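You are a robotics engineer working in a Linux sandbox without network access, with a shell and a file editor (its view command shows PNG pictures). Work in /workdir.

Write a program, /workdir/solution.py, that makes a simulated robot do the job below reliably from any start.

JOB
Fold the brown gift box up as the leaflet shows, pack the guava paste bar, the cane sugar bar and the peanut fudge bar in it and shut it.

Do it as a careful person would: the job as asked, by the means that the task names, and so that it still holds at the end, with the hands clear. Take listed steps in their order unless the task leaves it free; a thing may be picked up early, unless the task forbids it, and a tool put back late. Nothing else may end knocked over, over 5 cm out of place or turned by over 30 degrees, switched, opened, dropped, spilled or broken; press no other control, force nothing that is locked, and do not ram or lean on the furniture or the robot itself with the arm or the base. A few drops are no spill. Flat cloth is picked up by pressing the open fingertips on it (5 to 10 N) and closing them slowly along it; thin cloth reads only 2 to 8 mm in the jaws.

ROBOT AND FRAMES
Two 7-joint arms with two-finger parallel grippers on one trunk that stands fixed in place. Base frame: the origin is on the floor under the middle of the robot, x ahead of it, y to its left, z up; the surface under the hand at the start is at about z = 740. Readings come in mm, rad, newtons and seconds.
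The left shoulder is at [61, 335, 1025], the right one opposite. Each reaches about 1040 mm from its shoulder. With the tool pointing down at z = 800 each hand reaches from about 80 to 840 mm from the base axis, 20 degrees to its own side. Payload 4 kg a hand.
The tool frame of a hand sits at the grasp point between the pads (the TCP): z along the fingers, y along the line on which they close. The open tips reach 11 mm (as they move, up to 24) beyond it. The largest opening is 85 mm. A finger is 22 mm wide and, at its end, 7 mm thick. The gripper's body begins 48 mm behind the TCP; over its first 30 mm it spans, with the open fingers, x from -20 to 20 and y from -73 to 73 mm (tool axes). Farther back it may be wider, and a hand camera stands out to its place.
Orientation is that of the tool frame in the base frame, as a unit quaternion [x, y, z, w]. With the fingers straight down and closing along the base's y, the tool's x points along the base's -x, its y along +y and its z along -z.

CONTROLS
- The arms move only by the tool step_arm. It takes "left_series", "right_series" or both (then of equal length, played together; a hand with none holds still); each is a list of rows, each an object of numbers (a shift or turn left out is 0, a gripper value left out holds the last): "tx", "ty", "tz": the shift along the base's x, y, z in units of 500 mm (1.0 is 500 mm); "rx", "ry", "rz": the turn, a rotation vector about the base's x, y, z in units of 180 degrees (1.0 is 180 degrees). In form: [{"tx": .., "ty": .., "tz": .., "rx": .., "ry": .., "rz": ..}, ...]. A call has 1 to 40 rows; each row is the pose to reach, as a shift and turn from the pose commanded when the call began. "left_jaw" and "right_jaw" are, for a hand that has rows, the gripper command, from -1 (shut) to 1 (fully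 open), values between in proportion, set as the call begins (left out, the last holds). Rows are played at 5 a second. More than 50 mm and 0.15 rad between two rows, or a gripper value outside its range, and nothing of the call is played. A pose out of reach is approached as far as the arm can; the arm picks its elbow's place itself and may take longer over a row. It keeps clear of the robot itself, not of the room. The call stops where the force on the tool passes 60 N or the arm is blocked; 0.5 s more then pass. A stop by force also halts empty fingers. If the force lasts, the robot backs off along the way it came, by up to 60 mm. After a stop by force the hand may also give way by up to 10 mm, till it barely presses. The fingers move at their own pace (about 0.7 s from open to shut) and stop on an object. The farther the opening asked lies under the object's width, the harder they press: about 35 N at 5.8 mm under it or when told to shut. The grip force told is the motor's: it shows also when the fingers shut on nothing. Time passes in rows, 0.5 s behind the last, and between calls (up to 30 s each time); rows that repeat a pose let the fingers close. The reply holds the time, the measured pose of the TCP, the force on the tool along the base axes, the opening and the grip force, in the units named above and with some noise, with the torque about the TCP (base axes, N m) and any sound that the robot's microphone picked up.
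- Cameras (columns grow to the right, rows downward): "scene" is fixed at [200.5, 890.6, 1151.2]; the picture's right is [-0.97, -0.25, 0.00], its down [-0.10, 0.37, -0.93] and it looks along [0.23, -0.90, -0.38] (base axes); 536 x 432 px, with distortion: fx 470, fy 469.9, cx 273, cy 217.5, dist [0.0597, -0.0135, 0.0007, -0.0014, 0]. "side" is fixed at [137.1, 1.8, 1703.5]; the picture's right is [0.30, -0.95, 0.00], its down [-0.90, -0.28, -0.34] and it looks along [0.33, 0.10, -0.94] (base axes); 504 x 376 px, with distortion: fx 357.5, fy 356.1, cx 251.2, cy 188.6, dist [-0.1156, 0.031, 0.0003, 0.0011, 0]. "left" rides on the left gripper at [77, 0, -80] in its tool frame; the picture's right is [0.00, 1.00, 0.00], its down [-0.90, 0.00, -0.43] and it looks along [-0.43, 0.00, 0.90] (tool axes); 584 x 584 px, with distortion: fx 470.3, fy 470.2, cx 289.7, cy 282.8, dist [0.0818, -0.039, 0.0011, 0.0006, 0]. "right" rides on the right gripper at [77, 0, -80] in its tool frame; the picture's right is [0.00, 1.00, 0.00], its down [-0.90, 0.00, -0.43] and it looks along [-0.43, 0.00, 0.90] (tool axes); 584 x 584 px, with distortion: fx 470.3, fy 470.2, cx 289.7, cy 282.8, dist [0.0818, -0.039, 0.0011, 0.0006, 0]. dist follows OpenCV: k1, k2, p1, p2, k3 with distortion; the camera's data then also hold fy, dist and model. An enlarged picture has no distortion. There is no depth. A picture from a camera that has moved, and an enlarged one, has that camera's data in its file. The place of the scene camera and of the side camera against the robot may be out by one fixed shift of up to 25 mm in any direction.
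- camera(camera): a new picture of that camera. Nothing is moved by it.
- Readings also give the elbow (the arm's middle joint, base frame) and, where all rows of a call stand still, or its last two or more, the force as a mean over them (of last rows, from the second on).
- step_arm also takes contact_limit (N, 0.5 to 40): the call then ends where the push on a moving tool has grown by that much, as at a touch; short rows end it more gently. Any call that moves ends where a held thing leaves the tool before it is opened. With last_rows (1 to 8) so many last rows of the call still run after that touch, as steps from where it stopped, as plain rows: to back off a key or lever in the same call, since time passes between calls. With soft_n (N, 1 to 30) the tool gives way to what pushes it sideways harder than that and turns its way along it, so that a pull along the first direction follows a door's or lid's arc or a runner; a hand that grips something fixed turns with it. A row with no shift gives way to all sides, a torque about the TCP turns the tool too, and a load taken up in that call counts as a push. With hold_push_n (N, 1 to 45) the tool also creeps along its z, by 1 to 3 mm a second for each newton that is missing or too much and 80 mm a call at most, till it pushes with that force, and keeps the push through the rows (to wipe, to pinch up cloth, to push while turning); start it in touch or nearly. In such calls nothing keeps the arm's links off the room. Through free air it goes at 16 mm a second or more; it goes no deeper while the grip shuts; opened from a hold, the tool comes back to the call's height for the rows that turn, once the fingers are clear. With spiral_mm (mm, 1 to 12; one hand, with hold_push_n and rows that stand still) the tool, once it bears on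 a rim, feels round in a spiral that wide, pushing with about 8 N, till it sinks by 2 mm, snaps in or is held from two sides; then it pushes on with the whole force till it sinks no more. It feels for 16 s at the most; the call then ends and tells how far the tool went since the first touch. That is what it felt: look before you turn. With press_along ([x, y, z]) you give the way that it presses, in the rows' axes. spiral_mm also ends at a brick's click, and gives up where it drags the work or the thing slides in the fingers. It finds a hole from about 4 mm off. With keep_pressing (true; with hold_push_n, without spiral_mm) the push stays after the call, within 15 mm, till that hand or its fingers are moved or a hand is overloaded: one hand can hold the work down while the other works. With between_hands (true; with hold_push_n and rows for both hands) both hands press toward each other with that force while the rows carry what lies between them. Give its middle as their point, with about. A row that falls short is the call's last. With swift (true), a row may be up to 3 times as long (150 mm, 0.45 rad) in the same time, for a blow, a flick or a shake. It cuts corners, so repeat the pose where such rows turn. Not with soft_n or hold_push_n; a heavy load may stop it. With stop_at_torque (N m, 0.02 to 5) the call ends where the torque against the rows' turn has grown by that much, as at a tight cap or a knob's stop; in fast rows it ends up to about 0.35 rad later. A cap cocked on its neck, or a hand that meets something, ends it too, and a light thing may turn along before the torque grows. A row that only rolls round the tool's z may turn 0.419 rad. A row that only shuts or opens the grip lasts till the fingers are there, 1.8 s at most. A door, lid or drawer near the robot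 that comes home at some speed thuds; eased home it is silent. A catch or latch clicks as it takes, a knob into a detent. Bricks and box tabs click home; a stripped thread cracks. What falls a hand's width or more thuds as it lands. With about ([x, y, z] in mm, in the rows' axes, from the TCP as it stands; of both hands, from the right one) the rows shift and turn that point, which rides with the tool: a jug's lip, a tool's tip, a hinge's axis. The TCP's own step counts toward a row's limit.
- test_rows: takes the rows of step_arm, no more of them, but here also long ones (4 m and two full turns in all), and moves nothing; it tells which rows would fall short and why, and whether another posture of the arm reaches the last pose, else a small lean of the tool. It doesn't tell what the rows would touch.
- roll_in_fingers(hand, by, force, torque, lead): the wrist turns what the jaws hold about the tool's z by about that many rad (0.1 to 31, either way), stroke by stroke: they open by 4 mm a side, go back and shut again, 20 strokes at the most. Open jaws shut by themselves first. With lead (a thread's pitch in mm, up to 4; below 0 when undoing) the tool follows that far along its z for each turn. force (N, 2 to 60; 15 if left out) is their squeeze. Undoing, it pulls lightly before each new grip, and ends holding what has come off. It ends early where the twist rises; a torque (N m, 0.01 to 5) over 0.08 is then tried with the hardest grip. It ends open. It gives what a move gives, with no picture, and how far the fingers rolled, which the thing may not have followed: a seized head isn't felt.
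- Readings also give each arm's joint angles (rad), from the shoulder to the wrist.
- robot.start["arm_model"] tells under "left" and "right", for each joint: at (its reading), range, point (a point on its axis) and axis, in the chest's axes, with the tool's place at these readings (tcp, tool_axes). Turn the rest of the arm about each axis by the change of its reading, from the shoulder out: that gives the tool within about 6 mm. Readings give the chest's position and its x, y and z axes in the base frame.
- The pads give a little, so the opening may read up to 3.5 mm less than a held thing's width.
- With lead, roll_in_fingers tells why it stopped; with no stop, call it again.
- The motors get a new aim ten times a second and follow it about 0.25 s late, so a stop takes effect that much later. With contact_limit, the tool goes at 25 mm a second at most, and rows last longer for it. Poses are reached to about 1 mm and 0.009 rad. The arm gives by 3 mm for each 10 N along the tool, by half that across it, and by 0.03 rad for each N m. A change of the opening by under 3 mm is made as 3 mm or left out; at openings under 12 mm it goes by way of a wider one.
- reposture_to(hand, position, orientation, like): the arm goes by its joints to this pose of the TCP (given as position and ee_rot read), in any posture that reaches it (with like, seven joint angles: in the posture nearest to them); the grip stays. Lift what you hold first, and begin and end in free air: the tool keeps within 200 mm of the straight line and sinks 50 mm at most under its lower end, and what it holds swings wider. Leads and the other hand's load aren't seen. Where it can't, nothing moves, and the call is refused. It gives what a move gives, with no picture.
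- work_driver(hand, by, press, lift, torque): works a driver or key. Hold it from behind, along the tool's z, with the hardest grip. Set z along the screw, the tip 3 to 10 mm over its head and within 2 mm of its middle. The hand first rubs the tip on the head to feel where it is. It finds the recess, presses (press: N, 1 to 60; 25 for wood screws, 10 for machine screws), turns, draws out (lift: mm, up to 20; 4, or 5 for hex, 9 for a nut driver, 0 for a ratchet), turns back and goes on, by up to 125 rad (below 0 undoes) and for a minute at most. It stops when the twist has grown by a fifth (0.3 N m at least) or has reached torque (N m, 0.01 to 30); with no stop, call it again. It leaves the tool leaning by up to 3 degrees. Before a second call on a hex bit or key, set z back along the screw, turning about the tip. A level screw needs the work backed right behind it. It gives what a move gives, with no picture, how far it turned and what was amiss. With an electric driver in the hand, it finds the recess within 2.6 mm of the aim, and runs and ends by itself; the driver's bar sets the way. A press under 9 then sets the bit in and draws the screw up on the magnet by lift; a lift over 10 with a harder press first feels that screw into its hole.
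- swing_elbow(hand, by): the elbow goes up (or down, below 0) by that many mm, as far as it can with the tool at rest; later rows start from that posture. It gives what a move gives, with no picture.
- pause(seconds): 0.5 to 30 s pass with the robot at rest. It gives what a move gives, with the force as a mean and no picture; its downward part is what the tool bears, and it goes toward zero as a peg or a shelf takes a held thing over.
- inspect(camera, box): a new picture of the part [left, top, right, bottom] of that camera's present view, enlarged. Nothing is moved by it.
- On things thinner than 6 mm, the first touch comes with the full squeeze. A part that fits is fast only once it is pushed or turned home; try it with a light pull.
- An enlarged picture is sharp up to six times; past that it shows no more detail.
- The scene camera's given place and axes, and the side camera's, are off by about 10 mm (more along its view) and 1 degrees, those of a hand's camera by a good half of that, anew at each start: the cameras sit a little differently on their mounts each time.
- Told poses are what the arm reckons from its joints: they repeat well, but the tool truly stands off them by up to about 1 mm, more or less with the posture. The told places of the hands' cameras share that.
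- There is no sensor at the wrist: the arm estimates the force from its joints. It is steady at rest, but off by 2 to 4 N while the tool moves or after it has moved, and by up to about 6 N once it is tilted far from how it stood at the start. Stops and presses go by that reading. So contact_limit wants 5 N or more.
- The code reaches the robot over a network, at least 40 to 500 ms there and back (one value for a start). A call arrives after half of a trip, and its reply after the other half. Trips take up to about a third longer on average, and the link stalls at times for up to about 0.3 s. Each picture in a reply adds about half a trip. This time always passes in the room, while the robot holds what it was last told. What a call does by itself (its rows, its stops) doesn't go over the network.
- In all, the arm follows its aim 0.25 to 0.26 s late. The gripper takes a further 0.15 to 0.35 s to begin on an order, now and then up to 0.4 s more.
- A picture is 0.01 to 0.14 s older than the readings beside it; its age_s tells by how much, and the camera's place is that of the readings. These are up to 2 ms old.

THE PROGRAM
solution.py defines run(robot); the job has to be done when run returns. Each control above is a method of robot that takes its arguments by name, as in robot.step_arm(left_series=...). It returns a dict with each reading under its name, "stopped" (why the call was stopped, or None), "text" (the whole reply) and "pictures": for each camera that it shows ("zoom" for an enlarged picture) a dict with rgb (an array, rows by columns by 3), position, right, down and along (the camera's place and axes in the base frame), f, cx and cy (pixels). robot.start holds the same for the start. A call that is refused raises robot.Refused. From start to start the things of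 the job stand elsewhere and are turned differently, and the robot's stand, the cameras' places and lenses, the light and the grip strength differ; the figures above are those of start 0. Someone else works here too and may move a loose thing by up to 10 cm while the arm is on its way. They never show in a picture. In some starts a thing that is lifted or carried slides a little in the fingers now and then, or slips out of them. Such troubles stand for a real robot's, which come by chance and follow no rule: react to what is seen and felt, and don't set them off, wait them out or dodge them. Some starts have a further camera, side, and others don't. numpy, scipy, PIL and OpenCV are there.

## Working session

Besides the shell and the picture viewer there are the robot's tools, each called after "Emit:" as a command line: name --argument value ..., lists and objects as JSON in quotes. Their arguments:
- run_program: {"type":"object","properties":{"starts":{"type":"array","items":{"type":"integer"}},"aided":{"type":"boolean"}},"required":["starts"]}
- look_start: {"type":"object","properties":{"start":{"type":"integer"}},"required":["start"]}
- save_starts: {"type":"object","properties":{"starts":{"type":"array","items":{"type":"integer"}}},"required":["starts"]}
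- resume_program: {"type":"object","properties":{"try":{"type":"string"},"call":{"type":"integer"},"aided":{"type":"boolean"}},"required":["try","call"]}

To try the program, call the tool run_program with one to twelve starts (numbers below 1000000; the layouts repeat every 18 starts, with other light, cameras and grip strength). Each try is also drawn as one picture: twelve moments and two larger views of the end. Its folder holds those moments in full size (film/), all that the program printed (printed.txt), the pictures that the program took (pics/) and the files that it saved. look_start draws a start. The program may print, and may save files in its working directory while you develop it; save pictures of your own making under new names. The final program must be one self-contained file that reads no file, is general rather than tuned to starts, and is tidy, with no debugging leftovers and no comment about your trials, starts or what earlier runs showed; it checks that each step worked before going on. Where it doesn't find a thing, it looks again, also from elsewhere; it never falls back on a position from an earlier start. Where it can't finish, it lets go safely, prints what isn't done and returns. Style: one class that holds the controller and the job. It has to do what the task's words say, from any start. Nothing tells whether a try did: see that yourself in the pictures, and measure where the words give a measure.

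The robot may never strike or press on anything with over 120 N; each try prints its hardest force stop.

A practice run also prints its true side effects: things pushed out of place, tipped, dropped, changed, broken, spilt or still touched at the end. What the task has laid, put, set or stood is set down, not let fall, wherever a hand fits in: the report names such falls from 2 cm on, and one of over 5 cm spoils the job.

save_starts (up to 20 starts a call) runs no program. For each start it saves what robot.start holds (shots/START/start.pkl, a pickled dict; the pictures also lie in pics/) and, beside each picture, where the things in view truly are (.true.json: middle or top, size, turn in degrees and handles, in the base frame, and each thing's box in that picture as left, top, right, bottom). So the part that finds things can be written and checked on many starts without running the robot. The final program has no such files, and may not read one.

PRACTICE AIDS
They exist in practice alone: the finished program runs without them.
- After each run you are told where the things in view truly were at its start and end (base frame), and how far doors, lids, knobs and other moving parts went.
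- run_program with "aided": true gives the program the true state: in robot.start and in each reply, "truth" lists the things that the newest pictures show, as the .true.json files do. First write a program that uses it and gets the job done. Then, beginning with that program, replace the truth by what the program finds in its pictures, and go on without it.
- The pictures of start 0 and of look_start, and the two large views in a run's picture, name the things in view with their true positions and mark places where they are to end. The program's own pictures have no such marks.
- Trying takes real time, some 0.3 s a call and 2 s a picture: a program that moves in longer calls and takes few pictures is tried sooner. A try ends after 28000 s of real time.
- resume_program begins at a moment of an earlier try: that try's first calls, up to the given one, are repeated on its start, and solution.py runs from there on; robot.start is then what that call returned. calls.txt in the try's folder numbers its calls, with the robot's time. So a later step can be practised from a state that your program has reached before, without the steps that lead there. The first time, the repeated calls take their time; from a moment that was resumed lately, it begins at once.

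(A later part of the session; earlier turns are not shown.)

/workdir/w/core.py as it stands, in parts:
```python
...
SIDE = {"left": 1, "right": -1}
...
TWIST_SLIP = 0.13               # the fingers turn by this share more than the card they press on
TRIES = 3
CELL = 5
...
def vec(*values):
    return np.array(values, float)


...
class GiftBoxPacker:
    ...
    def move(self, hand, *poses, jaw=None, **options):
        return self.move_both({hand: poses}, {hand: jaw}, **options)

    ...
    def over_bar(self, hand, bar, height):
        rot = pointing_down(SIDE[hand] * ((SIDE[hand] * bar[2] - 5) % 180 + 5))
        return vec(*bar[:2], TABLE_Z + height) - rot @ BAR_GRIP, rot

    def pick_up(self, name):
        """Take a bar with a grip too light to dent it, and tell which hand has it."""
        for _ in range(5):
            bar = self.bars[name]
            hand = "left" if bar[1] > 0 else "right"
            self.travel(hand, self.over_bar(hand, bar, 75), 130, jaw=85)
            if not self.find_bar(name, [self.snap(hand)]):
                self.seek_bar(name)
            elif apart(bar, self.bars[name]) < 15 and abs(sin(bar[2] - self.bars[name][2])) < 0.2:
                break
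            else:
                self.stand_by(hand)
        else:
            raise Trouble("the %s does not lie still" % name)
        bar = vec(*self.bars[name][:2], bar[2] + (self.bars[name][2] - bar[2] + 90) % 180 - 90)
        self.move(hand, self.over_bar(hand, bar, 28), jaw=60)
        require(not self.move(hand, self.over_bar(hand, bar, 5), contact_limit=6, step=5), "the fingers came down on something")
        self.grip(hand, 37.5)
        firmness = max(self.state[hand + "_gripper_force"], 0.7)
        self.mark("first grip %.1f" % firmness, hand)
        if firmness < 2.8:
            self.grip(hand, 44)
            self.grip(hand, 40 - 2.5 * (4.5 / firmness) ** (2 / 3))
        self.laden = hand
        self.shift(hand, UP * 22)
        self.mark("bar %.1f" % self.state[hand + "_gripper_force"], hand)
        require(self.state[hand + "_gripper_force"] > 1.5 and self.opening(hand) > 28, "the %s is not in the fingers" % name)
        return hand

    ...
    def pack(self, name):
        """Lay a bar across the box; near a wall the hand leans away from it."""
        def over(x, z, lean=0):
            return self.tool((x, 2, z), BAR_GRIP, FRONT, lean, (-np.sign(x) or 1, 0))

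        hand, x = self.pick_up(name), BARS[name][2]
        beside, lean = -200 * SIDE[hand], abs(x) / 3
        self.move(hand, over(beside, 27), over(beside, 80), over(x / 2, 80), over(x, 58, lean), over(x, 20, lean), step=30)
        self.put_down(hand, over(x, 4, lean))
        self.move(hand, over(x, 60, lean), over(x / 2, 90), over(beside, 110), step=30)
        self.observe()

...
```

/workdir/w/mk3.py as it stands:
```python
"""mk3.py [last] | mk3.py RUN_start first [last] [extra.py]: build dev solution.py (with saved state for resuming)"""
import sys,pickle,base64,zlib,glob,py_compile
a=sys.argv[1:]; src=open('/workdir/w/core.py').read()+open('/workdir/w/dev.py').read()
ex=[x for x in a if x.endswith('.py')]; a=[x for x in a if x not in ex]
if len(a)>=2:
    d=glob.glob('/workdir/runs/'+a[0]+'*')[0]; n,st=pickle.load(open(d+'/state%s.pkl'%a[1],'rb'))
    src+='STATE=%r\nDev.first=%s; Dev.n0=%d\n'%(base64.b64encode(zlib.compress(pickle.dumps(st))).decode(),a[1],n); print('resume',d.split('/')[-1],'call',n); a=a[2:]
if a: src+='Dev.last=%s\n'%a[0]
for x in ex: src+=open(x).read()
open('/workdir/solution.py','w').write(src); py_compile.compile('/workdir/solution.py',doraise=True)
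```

```bash
cd /workdir; python3 - <<'E'
s=open('w/core.py').read()
s=s.replace("((SIDE[hand] * bar[2] - 5) % 180 + 5)","((SIDE[hand] * bar[2] - 50) % 180 + 50)")
s=s.replace("self.move(hand, over(beside, 27), over(beside, 80)","self.move(hand, over(1.3 * beside, 27), over(beside, 27), over(beside, 80)")
s=s.replace('''        bar = vec(*self.bars[name][:2], bar[2] + (self.bars[name][2] - bar[2] + 90) % 180 - 90)
        self.move(hand, self.over_bar(hand, bar, 28), jaw=60)
''','''        bar = self.bars[name]
        self.move(hand, self.over_bar(hand, bar, 75), self.over_bar(hand, bar, 28), jaw=60)
''')
s=s.replace("TRIES = 3","TRIES = 2")
open('w/core.py','w').write(s)
E
python3 w/t6.py layout 907 917;  python3 w/t6.py all 907 | grep pack; python3 w/mk3.py
```

```text
907 [ 478.   60. -180.]  put [356. 552.]  put [476. 545.]  put [ 601. -275.]  drag to [ 454.   59. -167.]  drag to [ 478.   60. -180.]
layout margin 0.35(l4) elbow 1235 clear (463, 'fore', 'fore') arms 463 wristX 368..601
917 [ 428.   60. -180.]  put [335. 397.]  put [576. 343.]  put [ 305. -358.]  drag to [ 402.   51. -146.]  drag to [ 428.   60. -180.]
layout margin 0.03(r4) elbow 1253 clear (421, 'fore', 'upper') arms 421 wristX 329..576
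pack the guava paste bar margin 0.35(l4) elbow 1260 clear (423, 'wrist', 'grip') arms 426 wristX 426..450
pack the cane sugar bar margin 0.46(l4) elbow 1247 clear (378, 'fore', 'grip') arms 391 wristX 426..476
pack the peanut fudge bar margin 0.46(r4) elbow 1242 clear (420, 'grip', 'fore') arms 423 wristX 426..601
```

Emit:
run_program --starts '[912,909,916,907]' --aided true

```text
start 912: the program ran to its end; ended at 927 s after 300 calls; force stops 0; side effects: none; picture: runs/046_start912/film.png
truly, at the start (base frame, mm): brown gift box middle [348.0, 34.0, 741.0], turned -86.0 degrees; guava paste bar middle [617.0, 421.0, 748.0], turned 15.0 degrees; brown gift box inside top [352.0, 35.0, 742.0], turned -86.0 degrees; cane sugar bar middle [454.0, 324.0, 748.0], turned 163.0 degrees; peanut fudge bar middle [565.0, -151.0, 748.0], turned 93.0 degrees; brown gift box right outer wall middle [358.0, -88.0, 741.0], turned to -0.0 degrees (shut 90.0, open 0.0); brown gift box right back ear middle [443.0, -72.0, 741.0], turned to 0.0 degrees (shut 90.0, open 0.0); brown gift box right wall top middle [360.0, -122.0, 741.0], turned to 0.0 degrees (shut 90.0, open 0.0); brown gift box right inner wall middle [363.0, -156.0, 741.0], turned to 0.0 degrees (shut 90.0, open 0.0); brown gift box right front ear middle [271.0, -85.0, 741.0], turned to -0.0 degrees (shut 90.0, open 0.0); brown gift box back wall middle [436.0, 41.0, 741.0], turned to -0.0 degrees (shut 90.0, open 0.0); brown gift box front wall middle [261.0, 28.0, 741.0], turned to 0.0 degrees (shut 90.0, open 0.0); brown gift box right lid wing middle [532.0, -58.0, 741.0], turned to 0.0 degrees (shut 90.0, open 0.0); brown gift box lid middle [523.0, 48.0, 741.0], turned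 to -0.0 degrees (shut 90.0, open 0.0); brown gift box left outer wall middle [339.0, 157.0, 741.0], turned to -0.0 degrees (shut 90.0, open 0.0); brown gift box left back ear middle [425.0, 154.0, 741.0], turned to 0.0 degrees (shut 90.0, open 0.0)
truly, at the end (base frame, mm): brown gift box middle [430.0, 0.0, 741.0], turned -90.0 degrees; guava paste bar middle [617.0, 421.0, 748.0], turned 15.0 degrees; brown gift box inside top [434.0, 0.0, 742.0], turned -90.0 degrees; cane sugar bar middle [495.0, 430.0, 748.0], turned 163.0 degrees; peanut fudge bar middle [585.0, -272.0, 748.0], turned 93.0 degrees; brown gift box left inner wall middle [430.0, 191.0, 742.0], turned to -0.0 degrees (shut 90.0, open 0.0); brown gift box right inner wall middle [430.0, -191.0, 741.0], turned to 0.2 degrees (shut 90.0, open 0.0); brown gift box left wall top middle [430.0, 157.0, 741.0], turned to 0.0 degrees (shut 90.0, open 0.0); brown gift box right wall top middle [430.0, -157.0, 741.0], turned to -0.1 degrees (shut 90.0, open 0.0); brown gift box left lid wing middle [569.0, 107.0, 827.0], turned to 0.1 degrees (shut 90.0, open 0.0); brown gift box right lid wing middle [569.0, -107.0, 827.0], turned to -0.4 degrees (shut 90.0, open 0.0); brown gift box left back ear middle [497.0, 106.0, 775.0], turned to 46.2 degrees (shut 90.0, open 0.0); brown gift box left outer wall middle [430.0, 123.0, 741.0], turned to 0.3 degrees (shut 90.0, open 0.0); brown gift box right outer wall middle [430.0, -123.0, 741.0], turned to 0.0 degrees (shut 90.0, open 0.0); brown gift box right back ear middle [492.0, -88.0, 780.0], turned to 91.1 degrees (shut 90.0, open 0.0); brown gift box left front ear middle [398.0, 88.0, 772.0], turned to 92.6 degrees (shut 90.0, open 0.0)
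truly, parts that move: brown gift box right outer wall turns from 90 (shut) to 0 (open) degrees: -0 at the start, -0 to 0.6 on the way, 0 at the end; brown gift box right back ear turns from 90 (shut) to 0 (open) degrees: 0 at the start, -12.6 to 152.7 on the way, 91.1 at the end; brown gift box right wall top turns from 90 (shut) to 0 (open) degrees: 0 at the start, -0.2 to 0.1 on the way, -0.1 at the end; brown gift box right inner wall turns from 90 (shut) to 0 (open) degrees: 0 at the start, 0 to 0.2 on the way, 0.2 at the end; brown gift box right front ear turns from 90 (shut) to 0 (open) degrees: -0 at the start, -9.4 to 154.5 on the way, 92.2 at the end; brown gift box back wall turns from 90 (shut) to 0 (open) degrees: -0 at the start, -0 to 146.6 on the way, 41.7 at the end; brown gift box front wall turns from 90 (shut) to 0 (open) degrees: 0 at the start, 0 to 145.4 on the way, 87.4 at the end; brown gift box right lid wing turns from 90 (shut) to 0 (open) degrees: 0 at the start, -0.4 to 0.1 on the way, -0.4 at the end
Trouble: an ear does not stay folded
step 3 call 197
Trouble: an ear does not stay folded
step 4 call 261
Trouble: an ear does not stay folded
step 4 call 300
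Not done: fold the left ears, raise the right side, raise the left side, lock the right side, lock the left side, pack the guava paste bar, pack the cane sugar bar, pack the peanut fudge bar, fold the right wing, fold the left wing, shut the lid
END bw=42 fw=87 lbe=46 lfe=93 liw=-0 low=0 lwt=0 lw=0 lid=9 rbe=91 rfe=92 riw=0 row=0 rwt=-0 rw=-0 tuck=-4 guav[-419,189,8] cane[-429,67,8] pean[274,153,8]

start 909: the program ran to its end; ended at 1524 s after 560 calls; force stops 0; side effects: none; picture: runs/046_start909/film.png
truly, at the start (base frame, mm): brown gift box middle [655.0, 85.0, 741.0], turned 132.0 degrees; guava paste bar middle [484.0, 351.0, 748.0], turned -111.0 degrees; brown gift box inside top [652.0, 82.0, 742.0], turned 132.0 degrees; cane sugar bar middle [710.0, 324.0, 748.0], turned 170.0 degrees; peanut fudge bar middle [628.0, -315.0, 748.0], turned -2.0 degrees; brown gift box right inner wall middle [526.0, 226.0, 741.0], turned to 0.0 degrees (shut 90.0, open 0.0); brown gift box right wall top middle [549.0, 201.0, 741.0], turned to 0.0 degrees (shut 90.0, open 0.0); brown gift box right front ear middle [643.0, 227.0, 741.0], turned to -0.0 degrees (shut 90.0, open 0.0); brown gift box right outer wall middle [572.0, 176.0, 741.0], turned to -0.0 degrees (shut 90.0, open 0.0); brown gift box right back ear middle [515.0, 110.0, 741.0], turned to 0.0 degrees (shut 90.0, open 0.0); brown gift box front wall middle [720.0, 144.0, 741.0], turned to 0.0 degrees (shut 90.0, open 0.0); brown gift box tuck flap middle [464.0, -89.0, 741.0], turned to -0.0 degrees (shut 90.0, open 0.0); brown gift box right lid wing middle [453.0, 45.0, 741.0], turned to 0.0 degrees (shut 90.0, open 0.0); brown gift box lid middle [526.0, -33.0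, 741.0], turned to -0.0 degrees (shut 90.0, open 0.0); brown gift box back wall middle [590.0, 25.0, 741.0], turned to -0.0 degrees (shut 90.0, open 0.0); brown gift box left lid wing middle [597.0, -112.0, 741.0], turned to 0.0 degrees (shut 90.0, open 0.0)
truly, at the end (base frame, mm): brown gift box middle [566.0, -151.0, 741.0], turned 1.0 degrees; guava paste bar middle [616.0, -145.0, 750.0], turned -90.0 degrees; brown gift box inside top [566.0, -147.0, 742.0], turned 1.0 degrees; cane sugar bar middle [515.0, -149.0, 750.0], turned 90.0 degrees; peanut fudge bar middle [565.0, -146.0, 750.0], turned -90.0 degrees; brown gift box left wall top middle [478.0, -152.0, 805.0], turned to 87.8 degrees (shut 90.0, open 0.0); brown gift box left front ear middle [478.0, -183.0, 772.0], turned to 89.5 degrees (shut 90.0, open 0.0); brown gift box front wall middle [567.0, -207.0, 773.0], turned to 89.6 degrees (shut 90.0, open 0.0); brown gift box tuck flap middle [567.0, -205.0, 772.0], turned to 88.2 degrees (shut 90.0, open 0.0); brown gift box left lid wing middle [486.0, -151.0, 779.0], turned to 93.8 degrees (shut 90.0, open 0.0); brown gift box left outer wall middle [475.0, -152.0, 773.0], turned to 89.6 degrees (shut 90.0, open 0.0); brown gift box left inner wall middle [480.0, -152.0, 774.0], turned to 92.0 degrees (shut 90.0, open 0.0); brown gift box lid middle [566.0, -150.0, 803.0], turned to 91.4 degrees (shut 90.0, open 0.0); brown gift box left back ear middle [478.0, -121.0, 771.0], turned to 89.5 degrees (shut 90.0, open 0.0); brown gift box right wall top middle [655.0, -150.0, 805.0], turned to 85.0 degrees (shut 90.0, open 0.0); brown gift box right front ear middle [655.0, -181.0, 772.0], turned to 89.5 degrees (shut 90.0, open 0.0)
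truly, parts that move: brown gift box right inner wall turns from 90 (shut) to 0 (open) degrees: 0 at the start, 0 to 104.2 on the way, 94.3 at the end; brown gift box right wall top turns from 90 (shut) to 0 (open) degrees: 0 at the start, -0.2 to 103 on the way, 85 at the end; brown gift box right front ear turns from 90 (shut) to 0 (open) degrees: -0 at the start, -9.9 to 153.3 on the way, 89.5 at the end; brown gift box right outer wall turns from 90 (shut) to 0 (open) degrees: -0 at the start, -0 to 90.4 on the way, 89.6 at the end; brown gift box right back ear turns from 90 (shut) to 0 (open) degrees: 0 at the start, -13.7 to 152.8 on the way, 89.5 at the end; brown gift box front wall turns from 90 (shut) to 0 (open) degrees: 0 at the start, 0 to 145.6 on the way, 89.6 at the end; brown gift box tuck flap turns from 90 (shut) to 0 (open) degrees: -0 at the start, -26.7 to 114.3 on the way, 88.2 at the end; brown gift box right lid wing turns from 90 (shut) to 0 (open) degrees: 0 at the start, 0 to 159.8 on the way, 95.6 at the end
Trouble: an ear does not stay folded
step 3 call 218
The box is folded, packed and shut.
END bw=91 fw=90 lbe=90 lfe=90 liw=92 low=90 lwt=88 lw=94 lid=91 rbe=90 rfe=90 riw=94 row=90 rwt=85 rw=96 tuck=88 guav[49,4,10] cane[-52,2,10] pean[-2,4,10]

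start 916: the program ran to its end; ended at 1388 s after 492 calls; force stops 0; side effects: none; picture: runs/046_start916/film.png
truly, at the start (base frame, mm): brown gift box middle [513.0, -184.0, 741.0], turned -135.0 degrees; guava paste bar middle [436.0, 161.0, 748.0], turned 102.0 degrees; brown gift box inside top [516.0, -187.0, 742.0], turned -135.0 degrees; cane sugar bar middle [546.0, 237.0, 748.0], turned -86.0 degrees; peanut fudge bar middle [340.0, -437.0, 748.0], turned -78.0 degrees; brown gift box right outer wall middle [425.0, -271.0, 741.0], turned to -0.0 degrees (shut 90.0, open 0.0); brown gift box right back ear middle [493.0, -325.0, 741.0], turned to 0.0 degrees (shut 90.0, open 0.0); brown gift box right wall top middle [401.0, -295.0, 741.0], turned to 0.0 degrees (shut 90.0, open 0.0); brown gift box right inner wall middle [377.0, -318.0, 741.0], turned to 0.0 degrees (shut 90.0, open 0.0); brown gift box left front ear middle [533.0, -43.0, 741.0], turned to -0.0 degrees (shut 90.0, open 0.0); brown gift box right front ear middle [372.0, -202.0, 741.0], turned to -0.0 degrees (shut 90.0, open 0.0); brown gift box right lid wing middle [561.0, -384.0, 741.0], turned to 0.0 degrees (shut 90.0, open 0.0); brown gift box back wall middle [575.0, -247.0, 741.0], turned to -0.0 degrees (shut 90.0, open 0.0); gift box leaflet middle [798.0, 24.0, 873.0], turned -69.0 degrees; brown gift box left inner wall middle [649.0, -50.0, 741.0], turned to 0.0 degrees (shut 90.0, open 0.0); brown gift box left wall top middle [625.0, -74.0, 741.0], turned to 0.0 degrees (shut 90.0, open 0.0)
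truly, at the end (base frame, mm): brown gift box middle [433.0, -149.0, 741.0], turned 1.0 degrees; guava paste bar middle [482.0, -144.0, 750.0], turned 91.0 degrees; brown gift box inside top [433.0, -145.0, 742.0], turned 1.0 degrees; cane sugar bar middle [381.0, -146.0, 750.0], turned -90.0 degrees; peanut fudge bar middle [432.0, -144.0, 750.0], turned 90.0 degrees; brown gift box front wall middle [434.0, -206.0, 773.0], turned to 89.2 degrees (shut 90.0, open 0.0); brown gift box tuck flap middle [434.0, -204.0, 772.0], turned to 88.7 degrees (shut 90.0, open 0.0); brown gift box lid middle [433.0, -150.0, 803.0], turned to 91.0 degrees (shut 90.0, open 0.0); brown gift box left wall top middle [344.0, -150.0, 805.0], turned to 88.0 degrees (shut 90.0, open 0.0); brown gift box right wall top middle [522.0, -149.0, 805.0], turned to 83.6 degrees (shut 90.0, open 0.0); brown gift box left front ear middle [345.0, -182.0, 772.0], turned to 89.5 degrees (shut 90.0, open 0.0); brown gift box right front ear middle [522.0, -180.0, 772.0], turned to 89.5 degrees (shut 90.0, open 0.0); brown gift box left lid wing middle [352.0, -150.0, 779.0], turned to 93.1 degrees (shut 90.0, open 0.0); brown gift box right lid wing middle [514.0, -149.0, 779.0], turned to 94.7 degrees (shut 90.0, open 0.0); brown gift box left inner wall middle [347.0, -150.0, 774.0], turned to 91.3 degrees (shut 90.0, open 0.0); brown gift box left outer wall middle [342.0, -150.0, 773.0], turned to 89.6 degrees (shut 90.0, open 0.0)
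truly, parts that move: brown gift box right outer wall turns from 90 (shut) to 0 (open) degrees: -0 at the start, -0 to 90.4 on the way, 89.6 at the end; brown gift box right back ear turns from 90 (shut) to 0 (open) degrees: 0 at the start, -13.4 to 153.5 on the way, 89.5 at the end; brown gift box right wall top turns from 90 (shut) to 0 (open) degrees: 0 at the start, -0.2 to 103.3 on the way, 83.6 at the end; brown gift box right inner wall turns from 90 (shut) to 0 (open) degrees: 0 at the start, 0 to 106.6 on the way, 95.7 at the end; brown gift box left front ear turns from 90 (shut) to 0 (open) degrees: -0 at the start, -10.3 to 156.3 on the way, 89.5 at the end; brown gift box right front ear turns from 90 (shut) to 0 (open) degrees: -0 at the start, -10.3 to 153.7 on the way, 89.5 at the end; brown gift box right lid wing turns from 90 (shut) to 0 (open) degrees: 0 at the start, 0 to 160.8 on the way, 94.7 at the end; brown gift box back wall turns from 90 (shut) to 0 (open) degrees: -0 at the start, -0 to 147 on the way, 91.2 at the end
The box is folded, packed and shut.
END bw=91 fw=89 lbe=90 lfe=90 liw=91 low=90 lwt=88 lw=93 lid=91 rbe=90 rfe=90 riw=96 row=90 rwt=84 rw=95 tuck=89 guav[48,6,10] cane[-53,5,10] pean[-2,6,10]

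start 907: the program ran to its end; ended at 1004 s after 357 calls; force stops 0; side effects: none; picture: runs/046_start907/film.png
truly, at the start (base frame, mm): brown gift box middle [435.0, 217.0, 741.0], turned -72.0 degrees; guava paste bar middle [451.0, 412.0, 750.0], turned -165.0 degrees; brown gift box inside top [439.0, 218.0, 742.0], turned -72.0 degrees; cane sugar bar middle [460.0, 501.0, 748.0], turned -3.0 degrees; peanut fudge bar middle [488.0, -188.0, 748.0], turned 1.0 degrees; brown gift box right front ear middle [387.0, 83.0, 741.0], turned to -0.0 degrees (shut 90.0, open 0.0); brown gift box right wall top middle [483.0, 67.0, 741.0], turned to -0.0 degrees (shut 90.0, open 0.0); brown gift box right inner wall middle [493.0, 35.0, 741.0], turned to -0.0 degrees (shut 90.0, open 0.0); brown gift box right outer wall middle [472.0, 100.0, 741.0], turned to -0.0 degrees (shut 90.0, open 0.0); brown gift box front wall middle [351.0, 190.0, 741.0], turned to -0.0 degrees (shut 90.0, open 0.0); brown gift box left lid wing middle [570.0, 372.0, 741.0], turned to 0.0 degrees (shut 90.0, open 0.0); brown gift box left back ear middle [483.0, 351.0, 741.0], turned to 0.0 degrees (shut 90.0, open 0.0); brown gift box left inner wall middle [377.0, 399.0, 741.0], turned to 0.0 degrees (shut 90.0, open 0.0); brown gift box right back ear middle [551.0, 135.0, 741.0], turned to 0.0 degrees (shut 90.0, open 0.0); brown gift box left wall top middle [387.0, 367.0, 741.0], turned to 0.0 degrees (shut 90.0, open 0.0); brown gift box left outer wall middle [397.0, 334.0, 741.0], turned to -0.0 degrees (shut 90.0, open 0.0)
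truly, at the end (base frame, mm): brown gift box middle [431.0, 0.0, 741.0], turned -90.0 degrees; guava paste bar middle [352.0, 552.0, 748.0], turned -164.0 degrees; brown gift box inside top [435.0, 0.0, 742.0], turned -90.0 degrees; cane sugar bar middle [471.0, 546.0, 748.0], turned -3.0 degrees; peanut fudge bar middle [595.0, -275.0, 748.0], turned 2.0 degrees; brown gift box right inner wall middle [431.0, -177.0, 791.0], turned to 1.2 degrees (shut 90.0, open 0.0); brown gift box left lid wing middle [526.0, 107.0, 854.0], turned to 0.1 degrees (shut 90.0, open 0.0); brown gift box right lid wing middle [527.0, -106.0, 854.0], turned to 0.1 degrees (shut 90.0, open 0.0); brown gift box left inner wall middle [430.0, 192.0, 741.0], turned to 0.0 degrees (shut 90.0, open 0.0); brown gift box right wall top middle [431.0, -148.0, 774.0], turned to 1.1 degrees (shut 90.0, open 0.0); brown gift box left wall top middle [431.0, 158.0, 741.0], turned to -0.0 degrees (shut 90.0, open 0.0); brown gift box right outer wall middle [431.0, -118.0, 757.0], turned to 29.2 degrees (shut 90.0, open 0.0); brown gift box left outer wall middle [431.0, 123.0, 741.0], turned to 0.1 degrees (shut 90.0, open 0.0); brown gift box right back ear middle [473.0, -88.0, 778.0], turned to 90.0 degrees (shut 90.0, open 0.0); brown gift box left back ear middle [473.0, 88.0, 778.0], turned to 91.8 degrees (shut 90.0, open 0.0); brown gift box right front ear middle [398.0, -88.0, 772.0], turned to 90.5 degrees (shut 90.0, open 0.0)
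truly, parts that move: brown gift box right front ear turns from 90 (shut) to 0 (open) degrees: -0 at the start, -10.2 to 153.4 on the way, 90.5 at the end; brown gift box right wall top turns from 90 (shut) to 0 (open) degrees: -0 at the start, -0.2 to 2.2 on the way, 1.1 at the end; brown gift box right inner wall turns from 90 (shut) to 0 (open) degrees: -0 at the start, -0 to 1.4 on the way, 1.2 at the end; brown gift box right outer wall turns from 90 (shut) to 0 (open) degrees: -0 at the start, -0 to 56.9 on the way, 29.2 at the end; brown gift box front wall turns from 90 (shut) to 0 (open) degrees: -0 at the start, -0 to 145.8 on the way, 87.7 at the end; brown gift box left lid wing turns from 90 (shut) to 0 (open) degrees: 0 at the start, 0 to 0.1 on the way, 0.1 at the end; brown gift box left back ear turns from 90 (shut) to 0 (open) degrees: 0 at the start, -13.3 to 154 on the way, 91.8 at the end; brown gift box left inner wall turns from 90 (shut) to 0 (open) degrees: 0 at the start, 0 to 0.1 on the way, 0 at the end
Trouble: the box is not to be made out
step 3 call 243
Trouble: the side flap does not stay up
step 5 call 325
Trouble: the side flap does not stay up
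step 5 call 357
Not done: raise the right side, raise the left side, lock the right side, lock the left side, pack the guava paste bar, pack the cane sugar bar, pack the peanut fudge bar, fold the right wing, fold the left wing, shut the lid
END bw=70 fw=88 lbe=92 lfe=93 liw=0 low=0 lwt=-0 lw=0 lid=-0 rbe=90 rfe=90 riw=1 row=29 rwt=1 rw=0 tuck=-3 guav[-553,-75,8] cane[-546,44,8] pean[275,164,8]
```

```bash
cd /workdir; cp w/core.py w/core_v3.py; cat runs/046_start916/marks.txt | cut -c1-170
```

```text
== 0 survey  call 0 t0
[37] calib [512.0,-185.0,-135.5,1.0,2.8,-2.7,0.1,0.5,0.2,-4.0,0.3,-2.2,0.4,0.1,-0.3] 0.92 
[37] bar guava paste bar [435.9,163.0,101.6] 0.81 
     err -0.1 +2.0 -0.4
[37] bar cane sugar bar [546.2,238.5,94.3] 0.83 
     err +0.2 +1.5 +0.3
[37] bar peanut fudge bar [339.6,-436.7,101.8] 0.80 
     err -0.4 +0.3 -0.2
== 1 raise_front_wall  call 37 t120
[39] bar guava paste bar [433.3,159.5,101.9] 0.88 
     err -2.7 -1.5 -0.1
[42] first grip 1.2 [-188,-306,3] f[2,0,-1] o38 box-1-0+0/+1 
[45] bar 3.6 [-187,-305,25] f[0,0,-4] o35 box-1-0+0/+1 held[-7,0,19] t0 
[47] down [-418,-360,4] f[2,1,1] o35 box-1-0+0/+1 held[-6,0,20] t0 
[53] bar cane sugar bar [543.0,236.4,94.2] 0.88 
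     err -3.0 -0.6 +0.2
[56] first grip 18.7 [-320,-283,4] f[0,1,-3] o40 box-1-0+0/+1 
[57] bar 19.2 [-320,-284,25] f[-2,0,-2] o40 box-1-0+0/+1 held[-6,0,19] t0 
[59] down [-411,-479,3] f[2,3,1] o40 box-1-0+0/+1 held[-7,0,18] t0 
[77] fit 0.95 
     at [468.0,-118.0,-171.0] err +0.2 -0.4 -0.5
[91] fit 0.93 
     at [472.0,-114.0,-179.0] err +0.3 -0.1 -0.7
[97] scooped [23,-73,61] f[1,-5,9] o0 box-2+5+0/+1 fw=70
[99] backed 12.3 [25,-135,36] f[1,1,-1] o0 box-2+4+0/+1 fw=36
[102] overbent [24,-14,27] f[0,-2,-1] o0 box-2+4+0/+1 fw=146 lfe=-10 rfe=-10
[103] released [24,-114,49] f[0,1,-3] o0 box-2+4+0/+1 fw=87 lfe=-1 rfe=-1
[114] fit 0.95 
     at [473.0,-116.0,-179.0] err -0.2 +0.4 -0.6 fw 88/87
== 2 raise_back_wall  call 114 t318
[120] scooped [-1,232,59] f[0,4,8] o0 box-2-4+0/-0 tuck=84
[122] backed 12.9 [0,305,33] f[-2,-1,-3] o0 box-2-4+0/-0 tuck=46
[125] pinched [11,251,25] f[-2,-2,-1] o2 box-2-4+0/-0 tuck=43
[127] swung [9,8,200] f[-2,2,-1] o2 box-3-0+0/-0 bw=105 lid=5 tuck=-29
[130] freed [11,179,229] f[-1,0,-1] o34 box-3-0+0/-0 bw=51 lid=1 tuck=-2
[139] behind [-26,115,19] f[-2,0,0] o0 box-2-2+0/-0  STOP stopped in row 1 (left hand): the held thing left the tool; 
[141] overbent [-26,14,28] f[1,3,4] o0 box-2-2+0/-0 bw=147 lbe=-13 rbe=-13
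[142] released [-26,113,48] f[-1,0,-2] o0 box-2-2+0/-0 bw=87 lbe=-1 rbe=-1
[153] fit 0.92 
     at [476.0,-114.0,-179.0] err -1.6 +0.1 +0.2 bw 87/87 lid 1/0 tuck -2/-2
== 3 fold_ears right call 153 t452
[156] pinched [-39,-56,32] f[-1,1,-2] o2 box+2-0+0/-0 bw=86 fw=90
[161] ear [54,40,22] f[1,0,-1] o0 box+2-0+0/+0 bw=69 rbe=154
[162] released [156,20,29] f[0,0,-2] o0 box+2-0+0/+0 rbe=92
[165] ear [56,-29,33] f[-1,0,0] o0 box+2-0+0/+0 rfe=154
[166] released [156,-20,29] f[-1,1,0] o0 box+2-0+0/+0 rfe=92
[178] fit 0.62 fw=87
[178] fit 0.53 
[186] fit 0.11 
[186] fit 0.82 
     at [430.0,-3.0,-91.0] err +1.4 +0.3 -0.6 fw 87/87 bw 69/69 lid 1/0 tuck -2/-2 low 54/0 lwt 0/-0 liw 6/-0 lfe -1/-1 lbe 1/-1 lw 1/0 row 1/0 rwt -1/-0 riw -0/0 rfe 91/
== 4 fold_ears left call 186 t558
[189] pinched [38,-55,32] f[0,-1,0] o2 box-0+1+0/-0 fw=90 lid=0
[194] ear [-54,40,22] f[-1,1,0] o0 box-1+0+0/+1 bw=68 lbe=153
[195] released [-156,20,29] f[1,-1,-2] o0 box-1+1+0/+0 lbe=91
[198] ear [-55,-29,34] f[1,1,-2] o0 box-1+1+0/+0 lfe=156
[199] released [-156,-20,29] f[0,-1,-3] o0 box-1+1+0/+0 lfe=93
[211] fit 0.62 fw=88
[211] fit 0.84 
     at [431.0,2.0,-90.0] err -0.9 -0.0 -0.3 fw 88/88 bw 68/68 lid 0/0 tuck -2/-2 low 0/0 lwt -1/-0 liw -2/-0 lfe 90/93 lbe 99/91 lw -0/0 row 2/0 rwt -1/-0 riw -1/0 rfe 9
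== 5 crease_side right call 211 t644
[214] pinched [39,-56,31] f[1,0,1] o2 box+1+0+0/+0 fw=90
[217] rolled [93,-57,64] f[-1,1,-1] o2 box+46-0+79/+1 t60 bw=69 rbe=91 rfe=91 row=59 rwt=1
[218] level [39,-55,33] f[-1,0,0] o2 box+2+1+0/+0 bw=70 row=30
[229] fit 0.88 fw=88
     at [431.0,-1.0,-90.0] err -0.6 -0.1 -0.3 lbe 99/91 row 32/30
== 6 crease_side left call 229 t687
[232] pinched [-39,-56,32] f[1,1,-3] o2 box+1+0+0/+0 fw=90
[235] rolled [-92,-56,64] f[1,0,-1] o2 box-45+0+81/+0 t60 lbe=90 lfe=92 liw=1 low=58 lwt=2
[236] level [-38,-56,33] f[2,-1,-2] o2 box+1-0+0/+0 low=29
[247] fit 0.87 fw=88
     at [431.0,-0.0,-90.0] err -0.9 +0.6 -0.2 low 30/29 liw -3/1 lbe 99/90
== 7 roll_side right call 247 t728
[250] pinched [-38,-56,31] f[1,0,-2] o2 box+1+0+0/+0 fw=90
[253] behind [24,117,50] f[-1,2,0] o0 box+1+1+0/+0 
[254] wall [25,54,51] f[1,3,0] o0 box+1-1+1/+0 t1 bw=92 fw=91
[255] wall [200,130,130] f[-2,0,-1] o0 box+1+1+0/+0 bw=87 fw=90
[269] fit 0.94 fw=88
     at [431.0,-1.0,-90.0] err -0.4 +0.1 +0.1 bw 86/86 liw -4/1 lbe 99/90
[272] pinched [-40,-56,32] f[1,-1,-3] o2 box+0-0+0/-0 bw=85 fw=90
[276] comb [170,4,85] f[0,1,-1] o0 box+1-0+0/+0 riw=3 row=50 rwt=3
[278] comb [78,3,69] f[1,0,1] o62 box+0+0+0/+0 riw=14 row=90 rwt=31
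[279] squeeze [66,3,58] f[0,-1,-1] o62 box+0+0+0/+0 riw=13 rwt=56
[280] squeeze [66,4,49] f[0,0,0] o58 box+1-0+0/+0 riw=11 rwt=76
[281] squeeze [67,4,40] f[2,0,1] o52 box+1-0+0/+0 rwt=95
[282] squeeze [72,4,33] f[0,0,2] o40 box+0+0+0/+0 riw=26 rwt=103
[283] squeeze [77,4,20] f[1,2,3] o30 box+0+0+0/+0 riw=47
[286] squeeze [90,40,24] f[1,-2,3] o6 box+0+0+0/+0 rbe=90 rfe=90 riw=107 rwt=74
[288] palm [89,41,24] f[1,-2,7] o6 box+0+1+0/+0 
[302] fit 0.89 riw=97 rwt=82
     at [431.0,-1.0,-90.0] err +1.3 +0.9 -0.0 liw -3/1 lbe 99/90 row 91/90 rwt 38/82 riw 47/97
== 8 roll_side left call 302 t865
[305] pinched [39,-56,33] f[0,1,0] o2 box-1+0+0/+0 
[309] comb [-170,3,85] f[1,-2,-3] o0 box-2+1+0/+0 liw=3 low=50 lwt=3
[311] comb [-78,3,70] f[1,-1,0] o63 box-1+1+0/+0 liw=14 low=90 lwt=30
[312] squeeze [-66,3,59] f[1,-1,-1] o63 box-2+1+0/+0 liw=12 lwt=56
[313] squeeze [-65,3,49] f[-1,0,-1] o58 box-1+1+0/+0 lwt=76
[314] squeeze [-67,3,40] f[1,0,-1] o52 box-2+1+0/+0 liw=10 lwt=96
[315] squeeze [-72,3,33] f[-1,-1,-1] o40 box-1+1+0/+0 liw=25 lwt=102
[316] squeeze [-78,3,20] f[-2,0,0] o30 box-1+1+0/+0 liw=48
[319] squeeze [-89,40,23] f[1,2,-4] o6 box-1+1+1/+0 lfe=90 liw=104 lwt=77
[321] palm [-89,40,21] f[3,1,1] o6 box+0+1+0/+0 liw=99 lwt=81
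[335] fit 0.86 liw=96 lwt=84
     at [432.0,2.0,-90.0] err -0.5 +1.1 -0.2 low 92/90 lwt 38/84 liw 47/96 lbe 99/90 rwt 38/83 riw 47/96
== 9 pack guava paste bar call 335 t952
[337] bar guava paste bar [556.7,359.4,102.0] 0.89 
     err -3.3 -0.6 -0.0
[340] first grip 1.1 [-362,123,3] f[2,1,0] o38 box+1-1+0/+0 
[343] bar 2.9 [-362,122,25] f[2,1,-2] o35 box+1-1+0/+0 held[-8,0,19] t0 
[345] down [49,7,7] f[1,0,-1] o35 box+1-1+0/+0 held[-7,0,18] t11 
[356] fit 0.87 
     at [432.0,2.0,-90.0] err -1.2 +1.1 -0.2 lwt 37/84 liw 47/95 lbe 99/90 rwt 37/83 riw 47/96
== 10 pack cane sugar bar call 356 t1005
[358] bar cane sugar bar [467.3,440.0,93.7] 0.88 
     err -2.7 -1.0 -0.3
[361] first grip 19.3 [-443,34,3] f[2,-1,0] o40 box+1-1+0/+0 
[362] bar 19.2 [-443,33,25] f[0,-1,-1] o40 box+1-1+0/+0 held[-7,0,19] t0 
[364] down [-48,8,10] f[3,0,-2] o40 box+1-1+0/+0 held[-6,0,19] t15 
[375] fit 0.85 
     at [432.0,2.0,-90.0] err -0.6 +0.8 -0.2 lwt 37/84 liw 47/95 lbe 99/90 rwt 37/83 riw 47/96
== 11 pack peanut fudge bar call 375 t1054
[377] bar peanut fudge bar [339.1,-436.1,101.8] 0.86 
     err -0.9 +0.9 -0.2
[380] first grip 6.0 [443,-90,4] f[1,0,0] o38 box+1-1+0/+0 
[381] bar 5.4 [443,-90,26] f[0,0,-2] o38 box+1-1+0/+0 held[-7,1,20] t0 
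[383] down [-1,7,11] f[0,0,-1] o38 box+1-1+0/+0 held[-8,1,19] t0 
[394] fit 0.87 
     at [432.0,2.0,-90.0] err -1.1 +1.0 -0.2 lwt 36/84 liw 47/95 lbe 99/90 rwt 37/83 riw 47/96
== 12 fold_wing right call 394 t1104
[397] pinched [-9,59,196] f[0,1,-4] o2 box+1-1+0/+0 bw=88 tuck=1
[402] wing [49,44,127] f[1,0,-2] o0 box+0+3+0/+0 bw=89 lid=2 rw=159 tuck=-1
[403] released [190,22,128] f[-1,0,-1] o0 box+0+4+0/+0 rw=95
[416] fit 0.87 bw=90
     at [438.0,2.0,-90.0] err -0.3 +0.2 -0.3 lwt 36/85 liw 46/95 lbe 99/90 rwt 37/83 riw 47/96 rw 95/95
== 13 fold_wing left call 416 t1179
[419] pinched [9,59,197] f[-1,-1,-1] o2 box+0-0+0/+0 lid=-1 tuck=2
[424] wing [-50,43,128] f[1,-4,-2] o0 box+0+4+0/+0 bw=89 lw=156 lid=2 tuck=-0
[425] released [-190,21,129] f[1,-2,-3] o0 box+0+4+0/+0 lw=93
[438] fit 0.86 bw=90 tuck=-1
     at [445.0,2.0,-90.0] err -0.2 +0.1 -0.4 lwt 36/85 liw 46/95 lbe 99/90 lw 96/93 rwt 37/83 riw 47/96
== 14 shut_lid  call 438 t1253
[441] pinched [39,-56,32] f[-3,-1,2] o2 box+0-0+0/+0 
[453] fit 0.80 lwt=85 riw=96 rwt=83
     at [434.0,-150.0,0.0] err +0.8 -1.2 +0.2 lwt 36/85 liw 46/95 lbe 99/90 rwt 37/83 riw 47/96
[460] pinched [9,59,197] f[-2,-3,-1] o2 box-1+1+0/-0 liw=91 lwt=88 lid=-1 tuck=1 heard: click,click
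[462] tuck [9,47,171] f[0,-3,0] o2 box-1+1+0/+1 bw=88 lid=-3 tuck=105
[463] tuck [9,38,183] f[-1,0,-2] o2 box-1+1+0/-0 lid=1 tuck=71
[465] released [9,-17,202] f[-1,1,0] o40 box-1+1+0/-0 tuck=62
[467] comb [-11,47,171] f[-1,1,0] o60 box-1+1+0/-0 tuck=78
[468] comb [-11,43,148] f[0,-2,2] o60 box-1+1+0/-0 lid=4 tuck=107
[469] vee [-11,39,144] f[-3,-1,2] o38 box-1+1+0/+1 tuck=124
[470] lid [-11,8,135] f[1,1,2] o39 box-1+1+0/+1 bw=91 lid=21 tuck=116
[471] lid [-11,-16,109] f[-1,0,1] o38 box-1+1+0/-0 lid=45
[472] lid [-11,-22,99] f[0,-2,1] o38 box-1+1+0/-0 lid=53
[473] lid [-11,-26,88] f[1,-1,0] o38 box-1+1+0/+1 lid=61
[474] lid [-11,-31,85] f[-1,0,2] o38 box-1+1+0/+1 lid=67 tuck=105
[475] lid [-12,-35,78] f[-1,1,0] o38 box-1+1+0/+1 lid=76 tuck=101
[476] lid [-11,-37,70] f[-3,-1,0] o38 box-1+1+0/+1 lid=84 tuck=95
[477] free [-11,-37,100] f[-1,-1,-1] o38 box-1+1+0/+1 
[479] home [4,-40,62] f[0,0,1] o0 box-1+1+0/+1 lid=91 tuck=89
[480] home [4,-40,62] f[-2,0,5] o0 box-1+1+0/+1 
[481] free [4,-40,90] f[-1,0,1] o0 box-1+1+0/+1 
[492] fit 0.99 
     at [434.0,-150.0,0.0] err +0.6 -1.3 -0.6 lid 95/91 tuck 90/89 lwt 38/88 liw 49/91 lbe 99/90 rwt 38/84 riw 47/96
END bw=91 fw=89 lbe=90 lfe=90 liw=91 low=90 lwt=88 lw=93 lid=91 rbe=90 rfe=90 riw=96 row=90 rwt=84 rw=95 tuck=89 guav[48,6,10] cane[-53,5,10] pean[-2,6,10]
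```

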